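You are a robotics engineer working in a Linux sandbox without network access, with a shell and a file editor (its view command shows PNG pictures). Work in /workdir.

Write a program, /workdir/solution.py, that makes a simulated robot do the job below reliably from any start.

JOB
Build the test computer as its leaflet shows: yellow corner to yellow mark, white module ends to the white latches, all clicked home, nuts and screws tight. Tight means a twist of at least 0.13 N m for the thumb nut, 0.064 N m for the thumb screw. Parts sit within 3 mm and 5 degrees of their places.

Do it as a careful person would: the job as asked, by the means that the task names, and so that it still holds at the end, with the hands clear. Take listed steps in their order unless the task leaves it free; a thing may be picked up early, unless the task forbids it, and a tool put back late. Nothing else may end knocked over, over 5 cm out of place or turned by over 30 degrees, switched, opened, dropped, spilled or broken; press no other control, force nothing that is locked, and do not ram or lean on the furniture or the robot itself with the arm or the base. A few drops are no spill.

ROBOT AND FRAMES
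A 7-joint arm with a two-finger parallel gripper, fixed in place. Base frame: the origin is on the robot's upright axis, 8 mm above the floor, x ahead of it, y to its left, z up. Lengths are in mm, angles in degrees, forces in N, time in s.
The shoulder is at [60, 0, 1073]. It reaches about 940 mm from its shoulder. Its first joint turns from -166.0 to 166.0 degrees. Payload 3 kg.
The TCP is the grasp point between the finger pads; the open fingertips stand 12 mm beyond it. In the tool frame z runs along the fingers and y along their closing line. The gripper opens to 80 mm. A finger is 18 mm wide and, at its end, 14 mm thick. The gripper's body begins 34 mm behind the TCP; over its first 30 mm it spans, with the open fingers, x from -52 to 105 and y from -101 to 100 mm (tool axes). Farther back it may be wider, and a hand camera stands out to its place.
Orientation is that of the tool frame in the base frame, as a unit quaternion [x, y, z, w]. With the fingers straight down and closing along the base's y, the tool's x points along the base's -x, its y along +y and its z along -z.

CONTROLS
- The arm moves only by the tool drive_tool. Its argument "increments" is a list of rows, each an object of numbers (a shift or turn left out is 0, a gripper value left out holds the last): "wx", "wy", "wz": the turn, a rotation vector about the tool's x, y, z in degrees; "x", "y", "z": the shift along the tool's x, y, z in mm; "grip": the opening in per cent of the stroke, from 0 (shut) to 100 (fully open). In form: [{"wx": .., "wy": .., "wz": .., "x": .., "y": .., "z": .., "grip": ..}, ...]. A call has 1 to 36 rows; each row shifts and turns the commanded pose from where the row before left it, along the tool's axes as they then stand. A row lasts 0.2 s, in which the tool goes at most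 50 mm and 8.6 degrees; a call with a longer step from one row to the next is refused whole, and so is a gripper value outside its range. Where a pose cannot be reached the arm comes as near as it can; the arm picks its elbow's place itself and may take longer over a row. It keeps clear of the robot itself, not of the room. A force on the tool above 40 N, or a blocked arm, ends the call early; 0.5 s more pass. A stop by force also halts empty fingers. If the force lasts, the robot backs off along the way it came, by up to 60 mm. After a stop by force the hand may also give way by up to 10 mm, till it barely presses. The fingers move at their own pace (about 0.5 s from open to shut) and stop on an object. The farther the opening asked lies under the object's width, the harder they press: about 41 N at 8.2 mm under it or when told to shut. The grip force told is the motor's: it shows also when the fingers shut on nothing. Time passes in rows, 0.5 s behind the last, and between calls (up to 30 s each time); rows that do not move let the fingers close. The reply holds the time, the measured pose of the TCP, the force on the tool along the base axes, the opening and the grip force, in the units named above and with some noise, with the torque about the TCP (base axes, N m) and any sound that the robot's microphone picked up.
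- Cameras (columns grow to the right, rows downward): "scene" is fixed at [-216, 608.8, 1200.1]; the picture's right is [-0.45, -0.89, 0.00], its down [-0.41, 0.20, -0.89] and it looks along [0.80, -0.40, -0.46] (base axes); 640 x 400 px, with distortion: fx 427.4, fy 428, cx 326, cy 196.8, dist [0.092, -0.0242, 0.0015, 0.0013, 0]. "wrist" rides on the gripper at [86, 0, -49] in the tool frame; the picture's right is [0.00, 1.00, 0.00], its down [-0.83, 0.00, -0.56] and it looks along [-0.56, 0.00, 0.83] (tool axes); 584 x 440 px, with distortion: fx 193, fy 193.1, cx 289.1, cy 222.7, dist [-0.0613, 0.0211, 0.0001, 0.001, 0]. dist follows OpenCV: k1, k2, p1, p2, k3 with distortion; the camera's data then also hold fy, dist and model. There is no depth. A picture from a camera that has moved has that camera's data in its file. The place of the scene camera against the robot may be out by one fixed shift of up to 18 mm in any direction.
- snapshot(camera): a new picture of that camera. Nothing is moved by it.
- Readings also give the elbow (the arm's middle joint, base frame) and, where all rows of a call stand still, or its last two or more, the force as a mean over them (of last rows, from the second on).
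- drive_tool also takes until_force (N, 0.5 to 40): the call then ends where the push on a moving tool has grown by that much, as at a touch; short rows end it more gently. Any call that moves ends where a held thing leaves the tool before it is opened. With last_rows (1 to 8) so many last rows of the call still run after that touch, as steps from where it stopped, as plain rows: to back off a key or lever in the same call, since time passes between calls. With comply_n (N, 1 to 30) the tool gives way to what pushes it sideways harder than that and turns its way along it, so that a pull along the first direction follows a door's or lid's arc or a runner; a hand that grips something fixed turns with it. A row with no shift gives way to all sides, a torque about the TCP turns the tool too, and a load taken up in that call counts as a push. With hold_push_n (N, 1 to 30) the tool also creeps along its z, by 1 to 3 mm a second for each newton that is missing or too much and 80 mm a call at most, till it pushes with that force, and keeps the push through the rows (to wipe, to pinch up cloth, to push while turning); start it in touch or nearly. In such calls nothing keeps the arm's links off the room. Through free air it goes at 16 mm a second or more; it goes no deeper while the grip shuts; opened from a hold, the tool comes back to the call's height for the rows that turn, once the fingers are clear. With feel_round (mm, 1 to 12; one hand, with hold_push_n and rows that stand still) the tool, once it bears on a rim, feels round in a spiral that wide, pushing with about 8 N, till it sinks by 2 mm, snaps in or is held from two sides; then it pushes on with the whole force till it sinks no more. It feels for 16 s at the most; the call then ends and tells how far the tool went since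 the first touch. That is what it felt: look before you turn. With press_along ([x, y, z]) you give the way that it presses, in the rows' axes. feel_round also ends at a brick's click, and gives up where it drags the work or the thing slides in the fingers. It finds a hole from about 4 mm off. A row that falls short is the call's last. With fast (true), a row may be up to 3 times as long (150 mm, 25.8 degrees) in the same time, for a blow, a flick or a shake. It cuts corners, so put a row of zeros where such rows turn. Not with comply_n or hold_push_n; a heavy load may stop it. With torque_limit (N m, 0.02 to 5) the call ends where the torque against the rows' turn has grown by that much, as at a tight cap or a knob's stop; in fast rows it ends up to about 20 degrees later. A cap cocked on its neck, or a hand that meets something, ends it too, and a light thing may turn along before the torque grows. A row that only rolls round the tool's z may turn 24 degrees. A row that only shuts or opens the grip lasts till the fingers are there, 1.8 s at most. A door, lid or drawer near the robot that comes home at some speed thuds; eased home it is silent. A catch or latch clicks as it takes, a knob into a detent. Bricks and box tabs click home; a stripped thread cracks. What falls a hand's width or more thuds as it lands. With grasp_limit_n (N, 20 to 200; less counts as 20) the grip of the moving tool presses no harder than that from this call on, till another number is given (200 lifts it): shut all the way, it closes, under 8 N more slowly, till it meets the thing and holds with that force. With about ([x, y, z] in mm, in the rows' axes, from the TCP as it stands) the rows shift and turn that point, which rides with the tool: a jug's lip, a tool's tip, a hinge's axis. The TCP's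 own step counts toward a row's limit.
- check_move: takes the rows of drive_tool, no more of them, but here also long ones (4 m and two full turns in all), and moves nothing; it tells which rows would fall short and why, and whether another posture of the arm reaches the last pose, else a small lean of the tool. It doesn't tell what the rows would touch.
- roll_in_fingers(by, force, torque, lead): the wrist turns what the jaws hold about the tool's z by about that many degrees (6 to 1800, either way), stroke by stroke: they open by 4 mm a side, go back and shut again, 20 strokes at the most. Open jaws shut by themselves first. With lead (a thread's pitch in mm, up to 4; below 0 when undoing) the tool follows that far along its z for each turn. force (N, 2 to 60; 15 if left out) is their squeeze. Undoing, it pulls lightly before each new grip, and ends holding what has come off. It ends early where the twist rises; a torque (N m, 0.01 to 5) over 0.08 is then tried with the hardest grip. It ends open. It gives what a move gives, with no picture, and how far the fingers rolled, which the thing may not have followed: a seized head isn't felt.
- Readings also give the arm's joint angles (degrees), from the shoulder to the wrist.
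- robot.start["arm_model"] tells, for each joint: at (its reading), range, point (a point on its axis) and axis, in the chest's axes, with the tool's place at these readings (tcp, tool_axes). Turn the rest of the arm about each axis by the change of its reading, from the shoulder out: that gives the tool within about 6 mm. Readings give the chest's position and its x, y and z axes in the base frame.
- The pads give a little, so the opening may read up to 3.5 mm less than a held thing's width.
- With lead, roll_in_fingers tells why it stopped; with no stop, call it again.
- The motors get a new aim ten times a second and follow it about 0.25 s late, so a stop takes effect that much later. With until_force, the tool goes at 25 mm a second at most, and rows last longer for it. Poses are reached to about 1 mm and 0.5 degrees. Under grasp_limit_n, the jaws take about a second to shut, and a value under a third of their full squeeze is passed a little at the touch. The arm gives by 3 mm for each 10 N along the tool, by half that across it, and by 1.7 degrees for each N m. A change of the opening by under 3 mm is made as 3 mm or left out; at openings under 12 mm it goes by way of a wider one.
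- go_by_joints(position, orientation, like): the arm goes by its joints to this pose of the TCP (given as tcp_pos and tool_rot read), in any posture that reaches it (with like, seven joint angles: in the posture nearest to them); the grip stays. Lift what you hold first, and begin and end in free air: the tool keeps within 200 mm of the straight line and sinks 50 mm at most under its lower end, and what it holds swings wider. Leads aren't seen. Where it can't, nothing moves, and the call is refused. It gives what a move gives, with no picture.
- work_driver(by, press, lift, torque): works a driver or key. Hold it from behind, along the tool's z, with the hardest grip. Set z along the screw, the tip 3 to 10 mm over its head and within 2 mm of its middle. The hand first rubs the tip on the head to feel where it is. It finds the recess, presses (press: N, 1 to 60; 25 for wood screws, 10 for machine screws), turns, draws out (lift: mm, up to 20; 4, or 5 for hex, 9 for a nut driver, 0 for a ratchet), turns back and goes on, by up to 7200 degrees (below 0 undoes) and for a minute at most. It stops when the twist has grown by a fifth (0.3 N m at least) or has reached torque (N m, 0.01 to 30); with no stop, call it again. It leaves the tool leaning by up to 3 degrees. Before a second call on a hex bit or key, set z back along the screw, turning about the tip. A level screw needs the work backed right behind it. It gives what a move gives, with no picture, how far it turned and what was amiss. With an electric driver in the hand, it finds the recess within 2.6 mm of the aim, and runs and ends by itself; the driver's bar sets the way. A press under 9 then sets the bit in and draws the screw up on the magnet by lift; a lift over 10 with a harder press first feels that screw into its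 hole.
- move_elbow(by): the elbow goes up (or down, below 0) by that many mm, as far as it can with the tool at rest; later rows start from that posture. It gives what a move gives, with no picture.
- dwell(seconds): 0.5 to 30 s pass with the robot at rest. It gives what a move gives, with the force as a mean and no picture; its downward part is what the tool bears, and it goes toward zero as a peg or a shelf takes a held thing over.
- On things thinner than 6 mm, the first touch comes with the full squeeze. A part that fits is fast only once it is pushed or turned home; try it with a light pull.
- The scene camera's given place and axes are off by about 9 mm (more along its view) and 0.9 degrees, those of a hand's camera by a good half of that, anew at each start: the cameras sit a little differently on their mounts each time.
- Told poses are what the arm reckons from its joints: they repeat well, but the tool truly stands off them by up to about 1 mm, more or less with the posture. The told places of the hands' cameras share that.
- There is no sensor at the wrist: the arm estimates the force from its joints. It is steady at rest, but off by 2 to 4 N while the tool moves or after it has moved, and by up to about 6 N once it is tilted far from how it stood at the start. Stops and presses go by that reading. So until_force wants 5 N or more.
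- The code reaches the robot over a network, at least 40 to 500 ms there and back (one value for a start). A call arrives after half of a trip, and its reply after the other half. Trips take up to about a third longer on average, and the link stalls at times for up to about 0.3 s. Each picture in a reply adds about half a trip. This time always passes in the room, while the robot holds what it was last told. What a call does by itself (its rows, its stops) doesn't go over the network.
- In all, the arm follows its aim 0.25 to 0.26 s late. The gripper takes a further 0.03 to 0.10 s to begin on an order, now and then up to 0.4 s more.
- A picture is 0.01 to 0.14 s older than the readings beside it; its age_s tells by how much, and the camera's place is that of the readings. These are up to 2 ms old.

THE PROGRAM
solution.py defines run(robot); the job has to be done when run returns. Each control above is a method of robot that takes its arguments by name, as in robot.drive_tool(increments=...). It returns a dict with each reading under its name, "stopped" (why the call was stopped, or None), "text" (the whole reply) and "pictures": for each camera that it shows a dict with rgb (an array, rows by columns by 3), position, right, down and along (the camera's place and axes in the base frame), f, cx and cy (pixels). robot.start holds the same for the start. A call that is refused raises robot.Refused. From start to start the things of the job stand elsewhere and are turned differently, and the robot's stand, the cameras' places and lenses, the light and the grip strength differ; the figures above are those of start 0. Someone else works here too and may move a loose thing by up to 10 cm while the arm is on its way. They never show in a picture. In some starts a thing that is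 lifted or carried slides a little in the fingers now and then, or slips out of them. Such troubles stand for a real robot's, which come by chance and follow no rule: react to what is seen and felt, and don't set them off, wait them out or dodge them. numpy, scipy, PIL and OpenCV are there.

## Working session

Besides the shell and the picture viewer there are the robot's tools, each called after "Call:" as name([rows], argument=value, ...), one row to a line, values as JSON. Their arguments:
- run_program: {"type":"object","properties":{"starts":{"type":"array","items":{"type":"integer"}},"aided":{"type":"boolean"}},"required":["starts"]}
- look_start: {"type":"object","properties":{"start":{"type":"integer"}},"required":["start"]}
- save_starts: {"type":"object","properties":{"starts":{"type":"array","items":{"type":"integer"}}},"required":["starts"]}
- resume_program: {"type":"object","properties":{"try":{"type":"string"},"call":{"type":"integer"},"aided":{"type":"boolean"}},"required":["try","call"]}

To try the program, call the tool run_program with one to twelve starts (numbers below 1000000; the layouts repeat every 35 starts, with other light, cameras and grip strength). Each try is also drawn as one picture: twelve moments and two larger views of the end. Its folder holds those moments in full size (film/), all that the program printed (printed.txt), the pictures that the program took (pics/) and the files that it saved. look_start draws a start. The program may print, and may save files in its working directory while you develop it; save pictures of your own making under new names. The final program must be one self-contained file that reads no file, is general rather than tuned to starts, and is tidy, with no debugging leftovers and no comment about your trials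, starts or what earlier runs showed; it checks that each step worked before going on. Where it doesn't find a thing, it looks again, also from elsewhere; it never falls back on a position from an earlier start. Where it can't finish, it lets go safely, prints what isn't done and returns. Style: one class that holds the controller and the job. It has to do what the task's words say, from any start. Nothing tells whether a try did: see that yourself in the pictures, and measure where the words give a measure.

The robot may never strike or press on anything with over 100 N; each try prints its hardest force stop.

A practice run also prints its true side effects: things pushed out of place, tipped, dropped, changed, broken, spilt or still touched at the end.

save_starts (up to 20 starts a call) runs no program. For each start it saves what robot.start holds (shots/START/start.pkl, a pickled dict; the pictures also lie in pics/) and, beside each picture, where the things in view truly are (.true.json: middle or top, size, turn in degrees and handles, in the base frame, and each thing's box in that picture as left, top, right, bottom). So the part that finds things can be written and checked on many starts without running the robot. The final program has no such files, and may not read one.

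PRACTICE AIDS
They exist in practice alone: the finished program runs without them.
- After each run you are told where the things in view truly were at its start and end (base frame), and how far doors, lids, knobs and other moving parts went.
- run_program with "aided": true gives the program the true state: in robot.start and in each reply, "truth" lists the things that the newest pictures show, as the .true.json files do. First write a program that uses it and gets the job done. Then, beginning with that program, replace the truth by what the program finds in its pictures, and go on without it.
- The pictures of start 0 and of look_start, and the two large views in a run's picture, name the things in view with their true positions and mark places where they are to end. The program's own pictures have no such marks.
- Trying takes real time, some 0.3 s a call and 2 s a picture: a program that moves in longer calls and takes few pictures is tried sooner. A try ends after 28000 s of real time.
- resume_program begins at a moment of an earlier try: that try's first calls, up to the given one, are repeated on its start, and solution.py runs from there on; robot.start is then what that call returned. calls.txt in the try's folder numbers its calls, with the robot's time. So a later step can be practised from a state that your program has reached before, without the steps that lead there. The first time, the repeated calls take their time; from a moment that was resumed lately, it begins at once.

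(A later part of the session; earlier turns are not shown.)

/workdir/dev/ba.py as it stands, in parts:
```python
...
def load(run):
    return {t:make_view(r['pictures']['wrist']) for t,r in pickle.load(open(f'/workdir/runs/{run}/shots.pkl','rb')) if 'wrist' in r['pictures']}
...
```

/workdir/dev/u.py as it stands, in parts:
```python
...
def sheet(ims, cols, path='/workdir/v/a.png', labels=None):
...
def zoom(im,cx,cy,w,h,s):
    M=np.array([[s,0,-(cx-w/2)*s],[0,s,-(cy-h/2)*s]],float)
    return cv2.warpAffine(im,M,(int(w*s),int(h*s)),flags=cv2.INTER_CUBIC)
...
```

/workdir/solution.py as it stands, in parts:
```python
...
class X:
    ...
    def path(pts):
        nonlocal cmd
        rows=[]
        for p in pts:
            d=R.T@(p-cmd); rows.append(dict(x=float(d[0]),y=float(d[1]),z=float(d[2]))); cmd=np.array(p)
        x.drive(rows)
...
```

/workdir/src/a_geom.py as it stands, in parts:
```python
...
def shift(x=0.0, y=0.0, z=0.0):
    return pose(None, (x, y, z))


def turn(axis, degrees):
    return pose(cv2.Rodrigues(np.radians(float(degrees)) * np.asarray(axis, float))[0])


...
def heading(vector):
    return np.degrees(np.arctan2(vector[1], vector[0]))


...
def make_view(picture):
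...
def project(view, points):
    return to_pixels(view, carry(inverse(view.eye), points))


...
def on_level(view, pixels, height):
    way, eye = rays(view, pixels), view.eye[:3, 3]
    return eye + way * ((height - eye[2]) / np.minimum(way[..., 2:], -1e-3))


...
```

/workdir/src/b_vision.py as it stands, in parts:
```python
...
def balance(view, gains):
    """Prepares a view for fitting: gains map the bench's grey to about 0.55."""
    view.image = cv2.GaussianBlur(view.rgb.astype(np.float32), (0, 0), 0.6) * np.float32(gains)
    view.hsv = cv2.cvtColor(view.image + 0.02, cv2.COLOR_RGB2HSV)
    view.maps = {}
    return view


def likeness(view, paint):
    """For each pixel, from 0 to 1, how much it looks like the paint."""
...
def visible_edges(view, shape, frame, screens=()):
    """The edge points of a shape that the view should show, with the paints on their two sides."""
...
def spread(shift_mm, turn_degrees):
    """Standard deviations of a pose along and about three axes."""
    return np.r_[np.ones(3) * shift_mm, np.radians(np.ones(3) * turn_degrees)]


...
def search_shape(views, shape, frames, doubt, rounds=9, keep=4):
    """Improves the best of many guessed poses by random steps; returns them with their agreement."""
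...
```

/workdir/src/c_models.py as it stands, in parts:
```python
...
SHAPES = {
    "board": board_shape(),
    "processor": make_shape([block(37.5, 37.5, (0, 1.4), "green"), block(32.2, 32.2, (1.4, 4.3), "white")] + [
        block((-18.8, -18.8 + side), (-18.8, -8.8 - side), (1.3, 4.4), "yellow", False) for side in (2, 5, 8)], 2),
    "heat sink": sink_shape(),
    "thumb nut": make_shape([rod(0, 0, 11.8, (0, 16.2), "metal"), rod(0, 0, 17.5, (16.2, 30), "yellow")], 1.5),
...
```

```bash
cd /workdir && python3 -c "
import sys; sys.path[:0]=['dev','src']
from m import *
V,E,F=pickle.load(open('dev/s4.pkl','rb'))
print(list(V))
ks=list(V)
sheet([V[k].rgb for k in ks[-12:]],3,labels=ks[-12:])
V,E,F=pickle.load(open('dev/s2.pkl','rb'))
print(list(V))
ks=list(V)
sheet([V[k].rgb for k in ks[-12:]],3,path='v/b.png',labels=ks[-12:])
"; cat runs/006_start4/calls.txt | head -20; python3 -c "
import pickle
s=pickle.load(open('/workdir/shots/0/start.pkl','rb'))
for k,v in s.items():
    if k!='pictures': print(k, str(v)[:1500])
print({k:(v if k!='rgb' else 0) for k,v in s['pictures']['wrist'].items()})
"
```

```text
['a', 'cal0', 'cal1', 'cal2', 'cal3', 'cal4', 'cal5', 'cal6', 'cpu_0_v', 'cpu_0_t', 'cpu_-90_v', 'cpu_-90_t', 'nut_-70_v', 'nut_-70_t', 'stick_-90_v', 'stick_-90_t', 'stick_0_v', 'stick_0_t', 'fan_0_v', 'fan_0_t', 'fan_-90_v', 'fan_-90_t', 'sink_-90_v', 'sink_-90_t', 'sink_-45_v', 'sink_-45_t', 'sink_0_v', 'sink_0_t', 'mod_0_v', 'mod_0_t', 'mod_-90_v', 'mod_-90_t', 'mod_70_v', 'mod_70_t', 'screw_0_v', 'screw_0_t', 'screw_-90_v', 'screw_-90_t', 'gfx_0_v', 'gfx_0_t', 'gfx_90_v', 'gfx_90_t', 'gfx_-90_v', 'gfx_-90_t', 'snd_0_v', 'snd_0_t', 'snd_90_v', 'snd_90_t']
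['leaf0_-110', 'leaf0_0', 'leaf0_110', 'leaf1_110', 'leaf1_0', 'leaf1_-110', 'leaf2_-110', 'leaf2_0', 'leaf2_110', 'cal0', 'cal1', 'cal2', 'cal3', 'cal4', 'cal5', 'cal6', 'cal7', 'top0', 'top1', 'top2', 'top3', 'top4', 'top5', 'top6']
1 2.8 s drive_tool
2 2.8 s snapshot
3 4.0 s drive_tool
4 4.1 s snapshot
5 6.3 s drive_tool
6 6.3 s snapshot
7 8.5 s drive_tool
8 8.6 s snapshot
9 10.8 s drive_tool
10 10.9 s snapshot
11 14.6 s drive_tool
12 14.6 s snapshot
13 16.6 s drive_tool
14 16.7 s snapshot
15 20.1 s drive_tool
16 20.1 s snapshot
17 21.3 s drive_tool
18 23.4 s drive_tool
19 25.3 s drive_tool
20 25.3 s snapshot
stopped None
text t: 0.0
tcp_pos: [366.1, -120.5, 1086.0]
tool_rot: [0.0, 1.0, 0.0, 0.0]
force: [0.0, 0.0, 0.0]
ft_torque: [0.0, 0.0, 0.0]
opening: 80.0
grip_force: 0.1
joint angles: [-13.1, -41.3, -7.4, 153.7, -5.3, 67.5, -16.7]
elbow: [-86.0, 22.9, 1364.0]
chest position: [0.1, -0.1, 1073.0]
chest axes: [[1.0, -0.0002, 0.0], [0.0002, 1.0, 0.0], [0.0, 0.0, 1.0]]
t 0.0
tcp_pos [366.1, -120.5, 1086.0]
tool_rot [0.0, 1.0, 0.0, 0.0]
force [0.0, 0.0, 0.0]
ft_torque [0.0, 0.0, 0.0]
opening 80.0
grip_force 0.1
joint angles [-13.1, -41.3, -7.4, 153.7, -5.3, 67.5, -16.7]
elbow [-86.0, 22.9, 1364.0]
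chest position [0.1, -0.1, 1073.0]
chest axes [[1.0, -0.0002, 0.0], [0.0002, 1.0, 0.0], [0.0, 0.0, 1.0]]
arm_model {'at': [-13.13, -41.32, -7.43, 153.69, -5.28, 67.52, -16.74], 'range': [[-164.0, 164.0], [-99.0, 99.0], [-164.0, 164.0], [6.0, 174.0], [-164.0, 164.0], [-33.0, 179.0], [-209.0, 119.0]], 'point': [[60.0, 0.0, 0.0], [60.0, 0.0, 0.0], [-143.2, 47.4, 237.3], [-85.8, 23.0, 291.3], [281.9, -95.1, 220.2], [281.9, -95.1, 220.2], [366.2, -120.3, 113.1]], 'axis': [[0.0, 0.0, 1.0], [0.2271, 0.9739, 0.0], [-0.6431, 0.1499, 0.751], [0.3197, 0.9437, 0.0854], [0.8849, -0.2652, -0.3829], [0.2872, 0.9579, 0.0003], [-0.0005, 0.0005, -1.0]], 'slides': [False, False, False, False, False, False, False], 'tcp': [366.1, -120.3, 13.1], 'tool_axes': [[-1.0, -0.0009, 0.0005], [-0.0009, 1.0, 0.0005], [-0.0005, 0.0005, -1.0]]}
{'position': array([ 279.4, -120.8, 1135.7]), 'right': array([-6.e-04,  1.e+00, -6.e-04]), 'down': array([0.8269, 0.0009, 0.5623]), 'along': array([ 5.623e-01, -2.000e-04, -8.269e-01]), 'f': 193.0, 'cx': 289.1, 'cy': 222.7, 'fy': 193.1, 'dist': array([-0.0613,  0.0211,  0.0001,  0.001 ,  0.    ]), 'model': 'radial', 'age_s': 0.044, 'rgb': 0}
```

View /workdir/v/a.png

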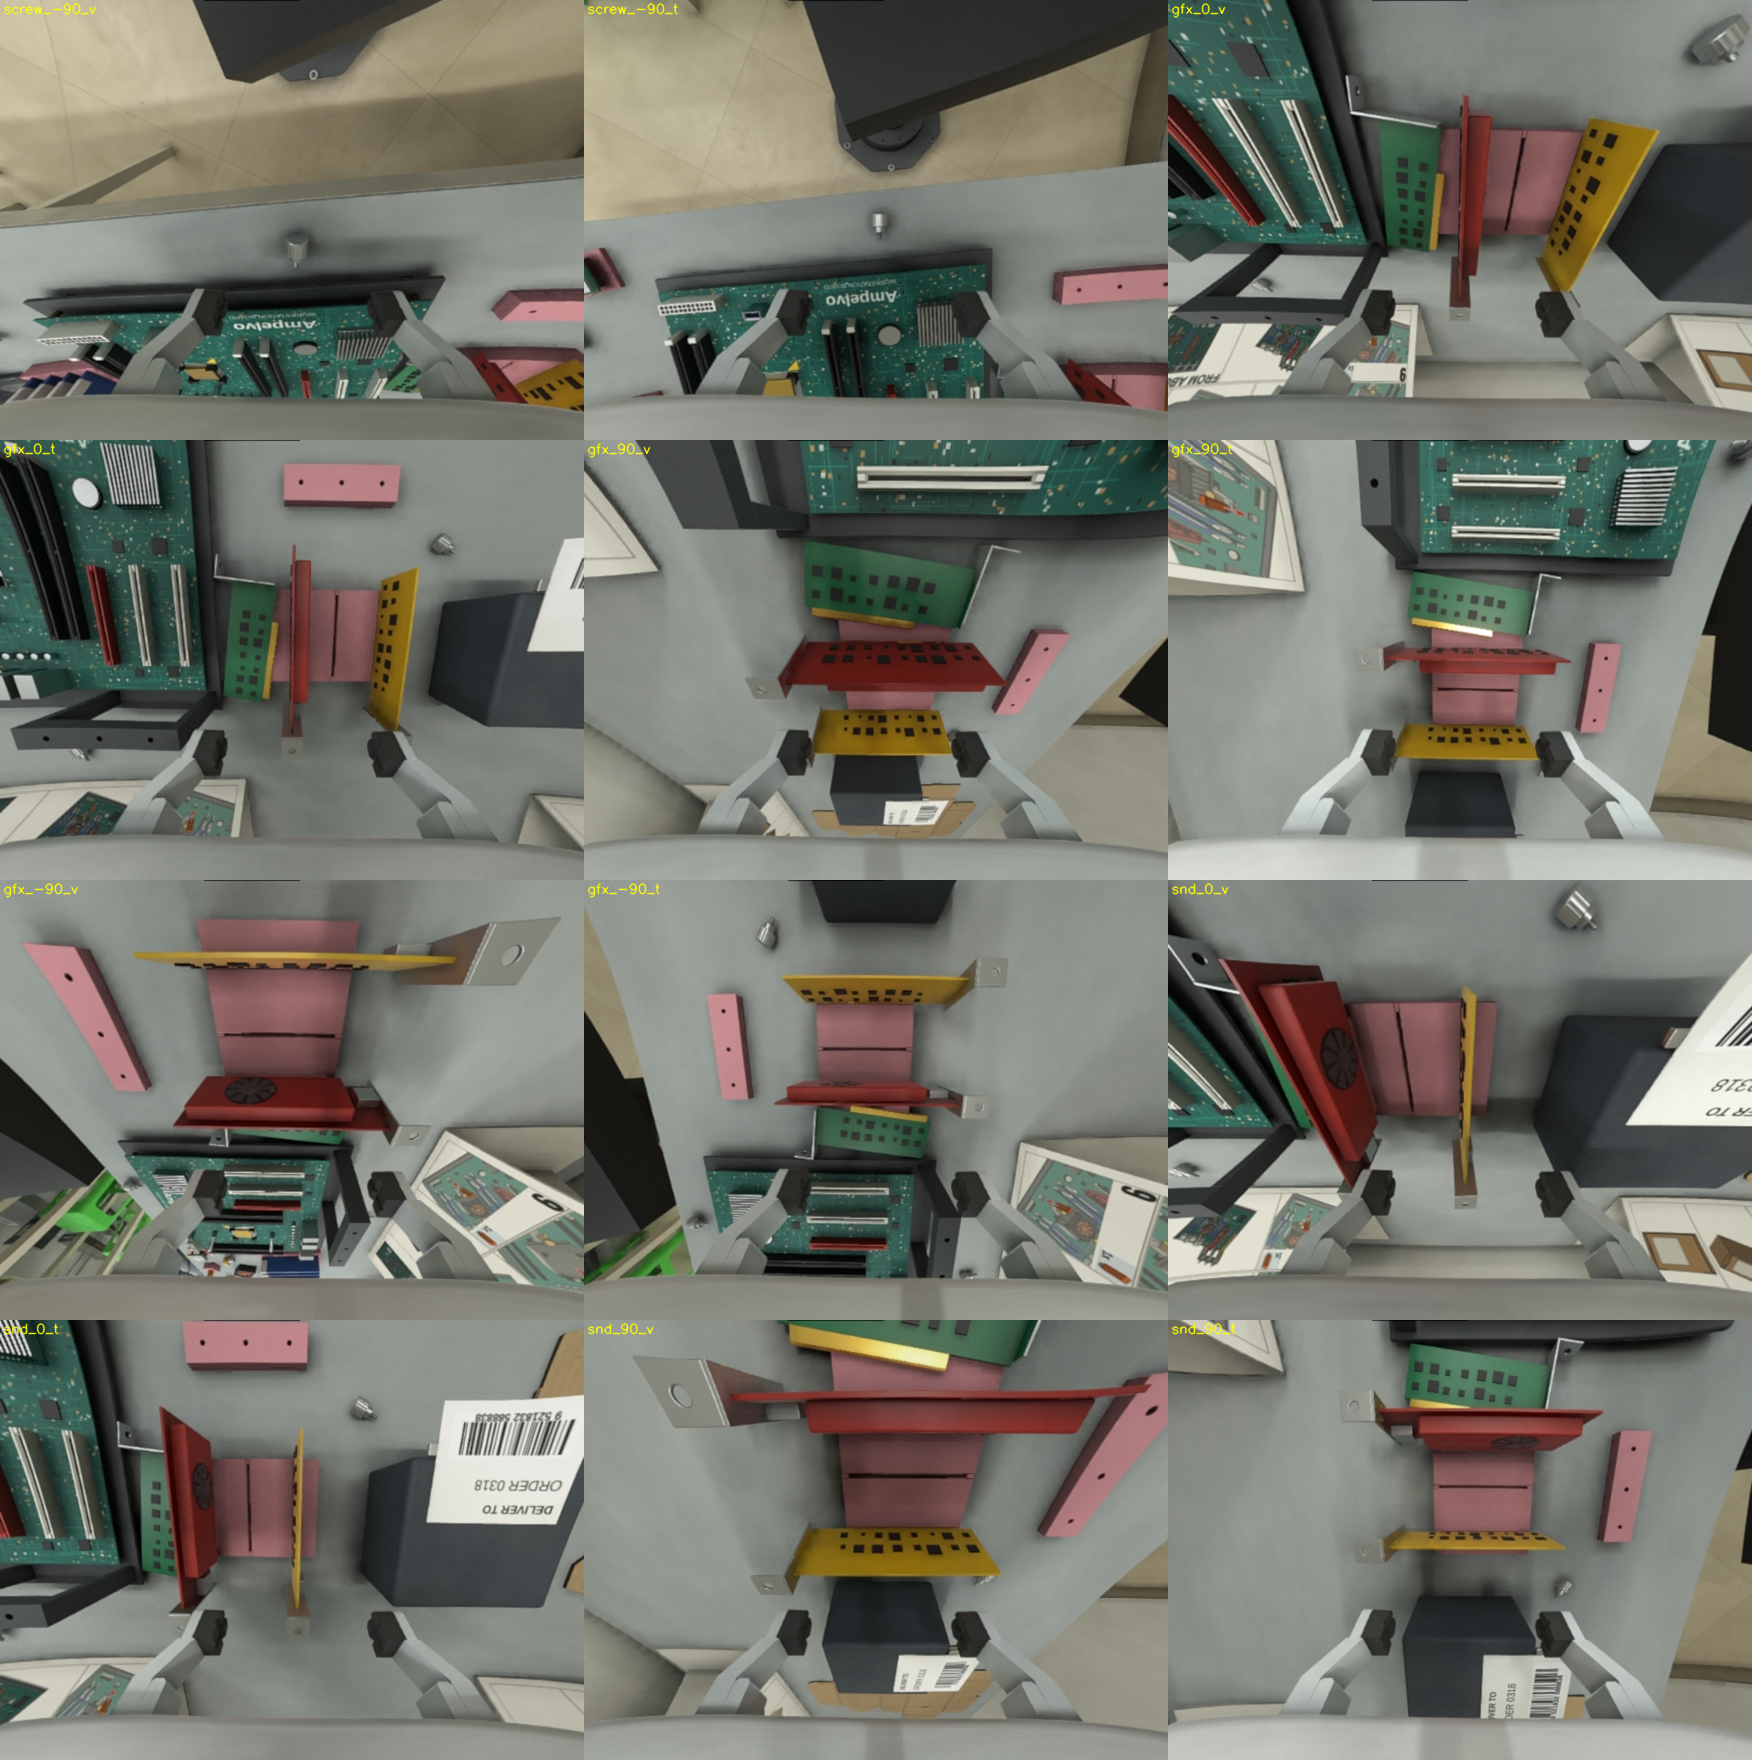

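View /workdir/v/b.png

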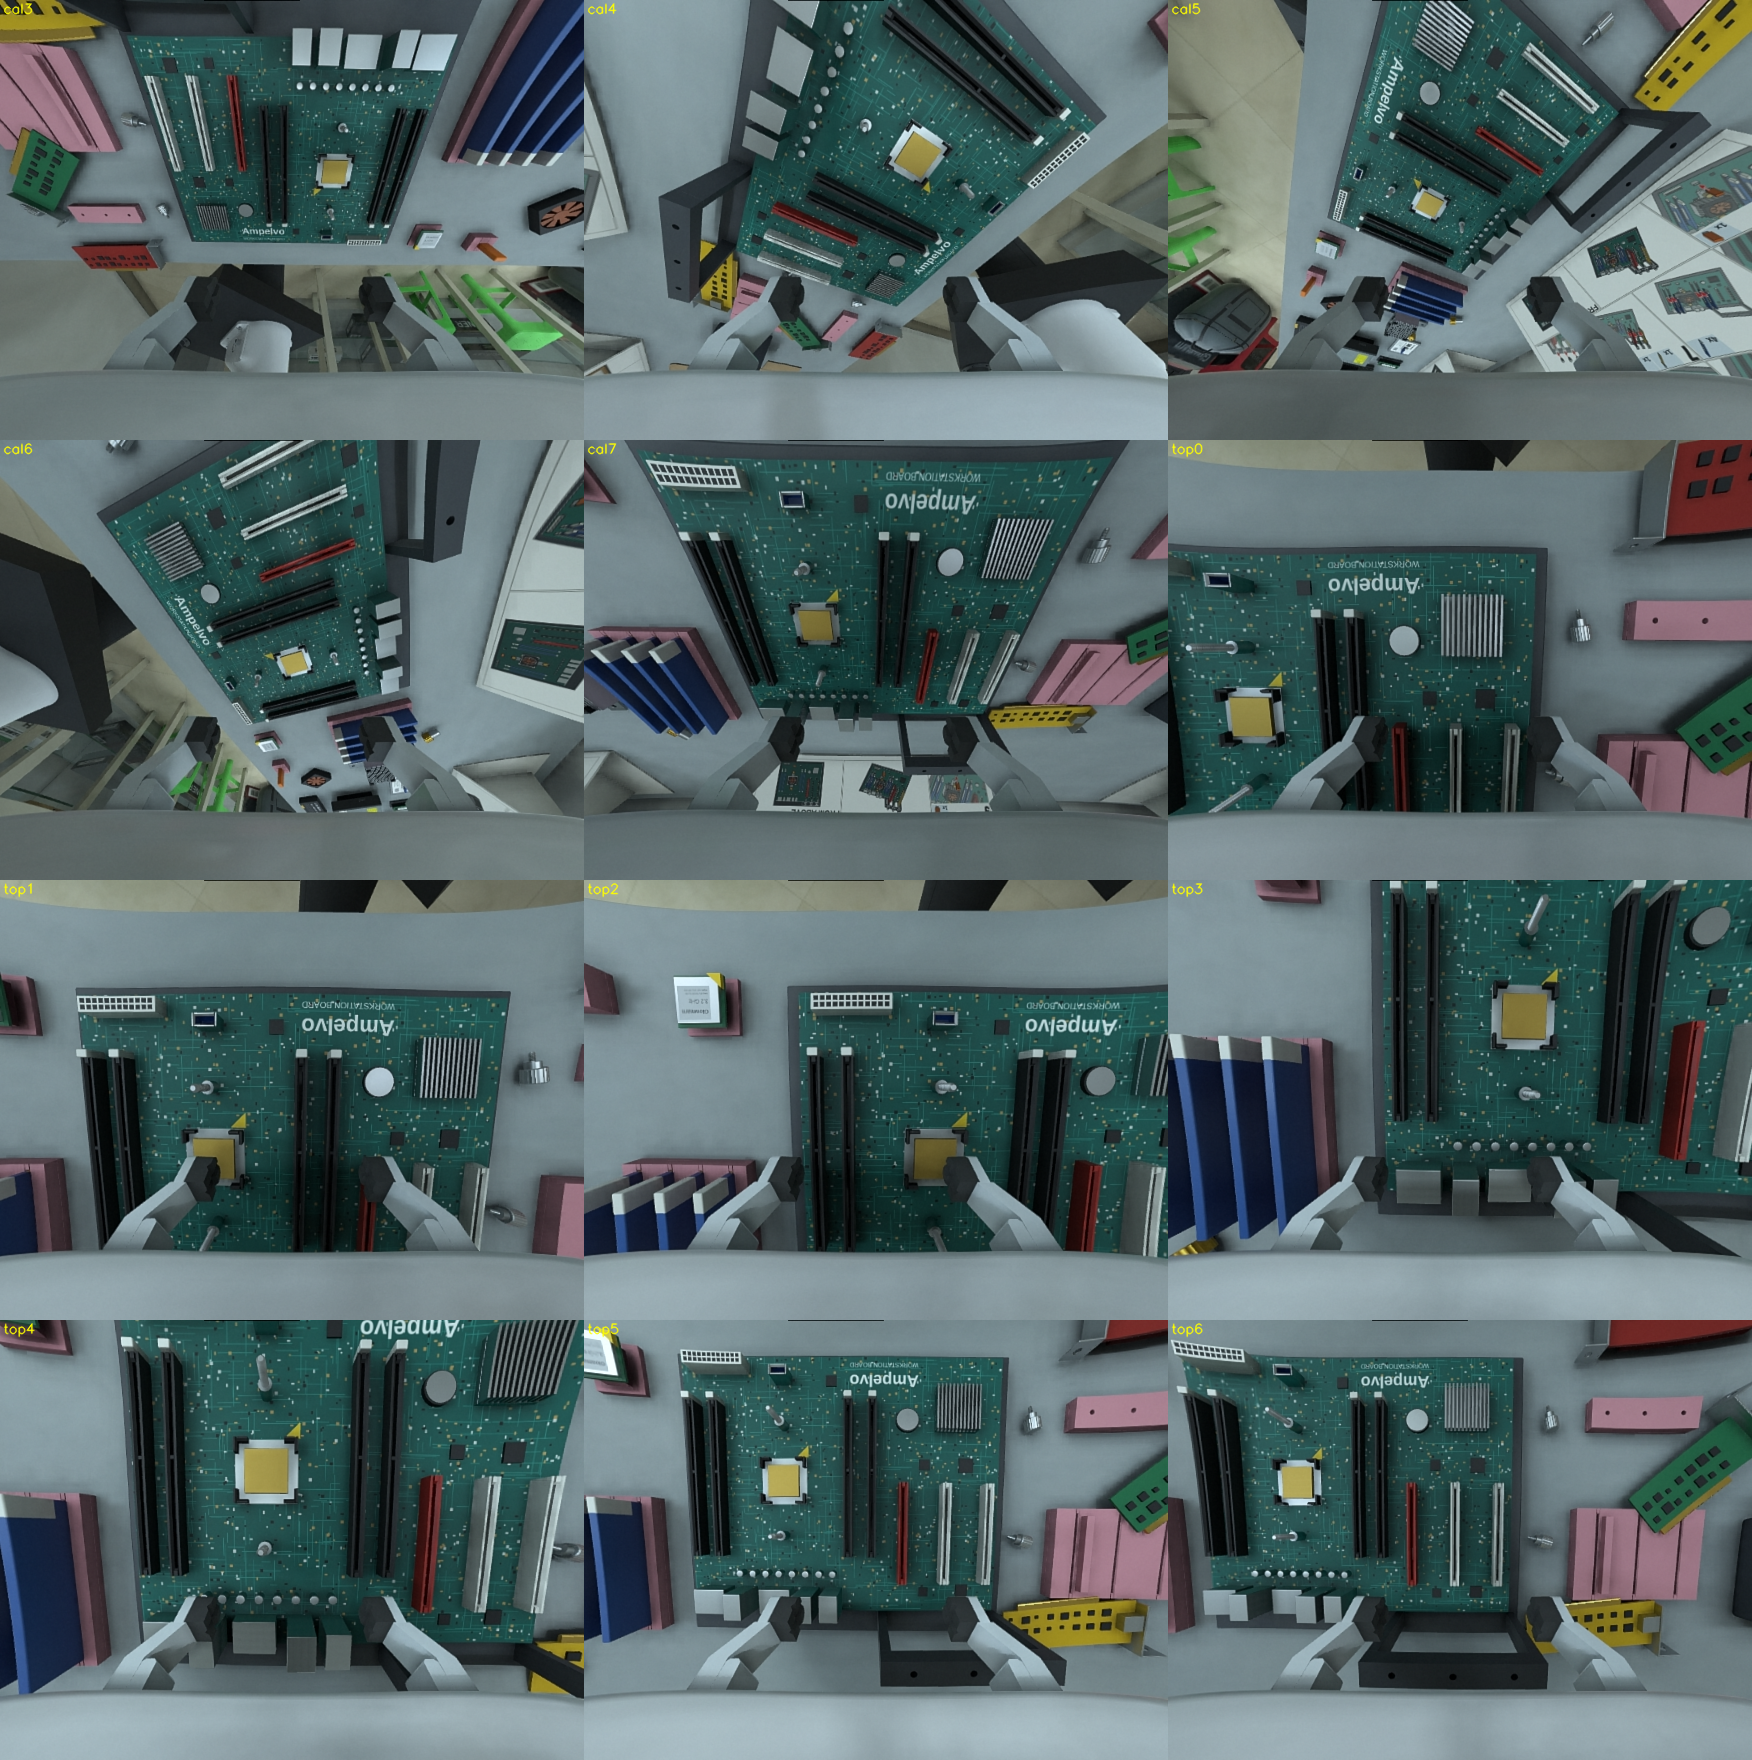

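```bash
cd /workdir && cat > dev/build.py <<'EOF'
#!/usr/bin/env python3
"""build.py [harness]  -> solution.py (final text, plus dev/<harness>.py appended if given); dev/built.py always the final text"""
import sys,glob,re
parts=[''.join(l for l in open(f) if not l.rstrip().endswith('# DEV')).strip('\n') for f in sorted(glob.glob('/workdir/src/[a-z]_*.py'))]
text=''
for p in parts:
    text+=('' if not text else '\n\n' if p.startswith('    ') else '\n\n\n')+p
text+='\n'
open('/workdir/dev/built.py','w').write(text)
if len(sys.argv)>1:
    if sys.argv[1]!='final':
        for h in sys.argv[1:]:
            text+='\n\n'+(h if '=' in h else open('/workdir/dev/%s.py'%h).read())+'\n'
    open('/workdir/solution.py','w').write(text)
compile(text,'solution.py','exec')
print(len(text.splitlines()),'lines')
EOF
cat > dev/t2.py <<'EOF'
import sys,time; sys.path[:0]=['/workdir/dev','/workdir/src']
from u import *
from c_models import *
def blobs(mask, least):
    count, labels, stats, centres = cv2.connectedComponentsWithStats(mask.astype(np.uint8))
    order = 1 + np.argsort(-stats[1:, cv2.CC_STAT_AREA])
    return [centres[k] for k in order if stats[k, cv2.CC_STAT_AREA] >= least]
ims=[]
for s in range(35):
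    st=pickle.load(open(f'/workdir/shots/{s}/start.pkl','rb'))
    vs=[make_view(st['pictures'][c]) for c in('scene','wrist')]
    t=time.time()
    fr=[]
    for v in vs:
        balance(v,0.55/np.median(v.rgb)); v.screens=[]; v.clear=np.ones(v.rgb.shape[:2],np.float32)
        if v is vs[1]: v.clear[330:]=0
        for c in blobs(cv2.blur(likeness(v,'teal'),(13,13))>0.25,300)[:2]:
            for z in range(660,860,30):
                p=on_level(v,c,z)
                fr+=[shift(*p)@turn(Z,heading(p)-90+a) for a in range(-75,76,15)]
    r=search_shape(vs,SHAPES['board'],fr,spread(15,(0,0,6)),keep=2)
    tr=[x for x in __import__('json').load(open(f'/workdir/shots/{s}/pics/000_scene.true.json'))['things'] if 'mainboard' in x['name']] if 0 else []
    print(s,[(np.round(x.frame[:3,3]),round(heading(x.frame[:,0])),round(x.share,2)) for x in r],round(time.time()-t,1))
    for v in vs:
        im=v.rgb.copy(); e=visible_edges(v,SHAPES['board'],r[0].frame)
        for p in e.pixels: im[int(p[1]),int(p[0])]=(255,0,255)
        c=project(v,r[0].frame[:3,3]); ims.append(zoom(im,*c,240,180,0.75))
sheet(ims,10)
EOF
python3 dev/t2.py
```

```text
0 [(array([574., 277., 737.]), -47, np.float64(0.4)), (array([578., 280., 736.]), -45, np.float64(0.4))] 0.3
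1 [(array([1030., -351.,  761.]), -68, np.float64(0.74)), (array([ 954., -268.,  802.]), -70, np.float64(1.0))] 0.2
2 [(array([448., 278., 775.]), -48, np.float64(0.68)), (array([458., 267., 744.]), -135, np.float64(0.25))] 0.2
3 [(array([476., 340., 775.]), -45, np.float64(0.52)), (array([521., 328., 751.]), -43, np.float64(0.36))] 0.2
4 [(array([266., 460., 755.]), -14, np.float64(0.69)), (array([239., 456., 729.]), -100, np.float64(0.06))] 0.2
5 [(array([522., 158., 764.]), -61, np.float64(0.34)), (array([471., 156., 752.]), -8, np.float64(0.08))] 0.2
6 [(array([443., 293., 742.]), -40, np.float64(0.72)), (array([433., 309., 727.]), -43, np.float64(0.44))] 0.2
7 [(array([473., 367., 734.]), -44, np.float64(0.33)), (array([294., 380., 816.]), -111, np.float64(0.05))] 0.2
8 [(array([404., 407., 756.]), -36, np.float64(0.51)), (array([410., 416., 755.]), -33, np.float64(0.48))] 0.2
9 [(array([465., 274., 750.]), -51, np.float64(0.65)), (array([492., 276., 709.]), -137, np.float64(0.24))] 0.2
10 [(array([478., 154., 781.]), -56, np.float64(0.61)), (array([488., 161., 766.]), -57, np.float64(0.56))] 0.2
11 [(array([466., 334., 756.]), -37, np.float64(0.74)), (array([466., 334., 755.]), -37, np.float64(0.74))] 0.2
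12 [(array([391., 444., 769.]), -36, np.float64(0.63)), (array([1300., -181.,  719.]), -28, np.float64(0.08))] 0.2
13 [(array([551., 226., 782.]), -56, np.float64(0.54)), (array([561., 257., 663.]), -52, np.float64(0.1))] 0.2
14 [(array([511., 207., 766.]), -59, np.float64(0.71)), (array([555., 182., 736.]), -57, np.float64(0.41))] 0.2
15 [(array([422., 352., 752.]), -46, np.float64(0.66)), (array([394., 366., 769.]), -45, np.float64(0.43))] 0.2
16 [(array([438., 345., 767.]), -41, np.float64(0.68)), (array([439., 342., 755.]), -128, np.float64(0.16))] 0.2
17 [(array([502., 402., 771.]), -45, np.float64(0.67)), (array([580., 400., 725.]), -43, np.float64(0.26))] 0.2
18 [(array([ 479., -237.,  750.]), -104, np.float64(0.65)), (array([ 480., -276.,  731.]), -103, np.float64(0.4))] 0.2
19 [(array([466., 269., 770.]), -45, np.float64(0.68)), (array([460., 266., 753.]), -125, np.float64(0.06))] 0.2
20 [(array([521., 310., 760.]), -57, np.float64(0.45)), (array([519., 309., 763.]), -57, np.float64(0.44))] 0.2
21 [(array([433., 373., 778.]), -44, np.float64(0.72)), (array([427., 405., 734.]), -91, np.float64(0.13))] 0.2
22 [(array([419., 423., 772.]), -36, np.float64(0.65)), (array([421., 448., 754.]), -117, np.float64(-0.01))] 0.2
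23 [(array([476., 314., 767.]), -38, np.float64(0.56)), (array([502., 357., 721.]), 16, np.float64(0.05))] 0.2
24 [(array([497., 213., 756.]), -50, np.float64(0.74)), (array([456., 229., 757.]), -94, np.float64(0.06))] 0.2
25 [(array([344., 444., 760.]), -38, np.float64(0.67)), (array([395., 439., 731.]), -40, np.float64(0.34))] 0.2
26 [(array([556., 186., 775.]), -56, np.float64(0.66)), (array([563., 230., 752.]), -55, np.float64(0.43))] 0.2
27 [(array([521., 331., 765.]), -58, np.float64(0.63)), (array([ 928., -324.,  804.]), -172, np.float64(0.53))] 0.2
28 [(array([501., 259., 778.]), -58, np.float64(0.62)), (array([508., 255., 761.]), -132, np.float64(0.14))] 0.2
29 [(array([482., 284., 749.]), -38, np.float64(0.65)), (array([557., 276., 704.]), -38, np.float64(0.33))] 0.2
30 [(array([336., 401., 758.]), -34, np.float64(0.63)), (array([324., 402., 758.]), 48, np.float64(0.13))] 0.2
31 [(array([354., 448., 755.]), -33, np.float64(0.55)), (array([355., 448., 754.]), -33, np.float64(0.54))] 0.2
32 [(array([389., 498., 758.]), -30, np.float64(0.68)), (array([426., 503., 741.]), -28, np.float64(0.48))] 0.2
33 [(array([542., 219., 759.]), -56, np.float64(0.26)), (array([535., 211., 745.]), -40, np.float64(0.09))] 0.2
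34 [(array([461., 398., 771.]), -40, np.float64(0.59)), (array([470., 419., 745.]), -123, np.float64(-0.01))] 0.2
```

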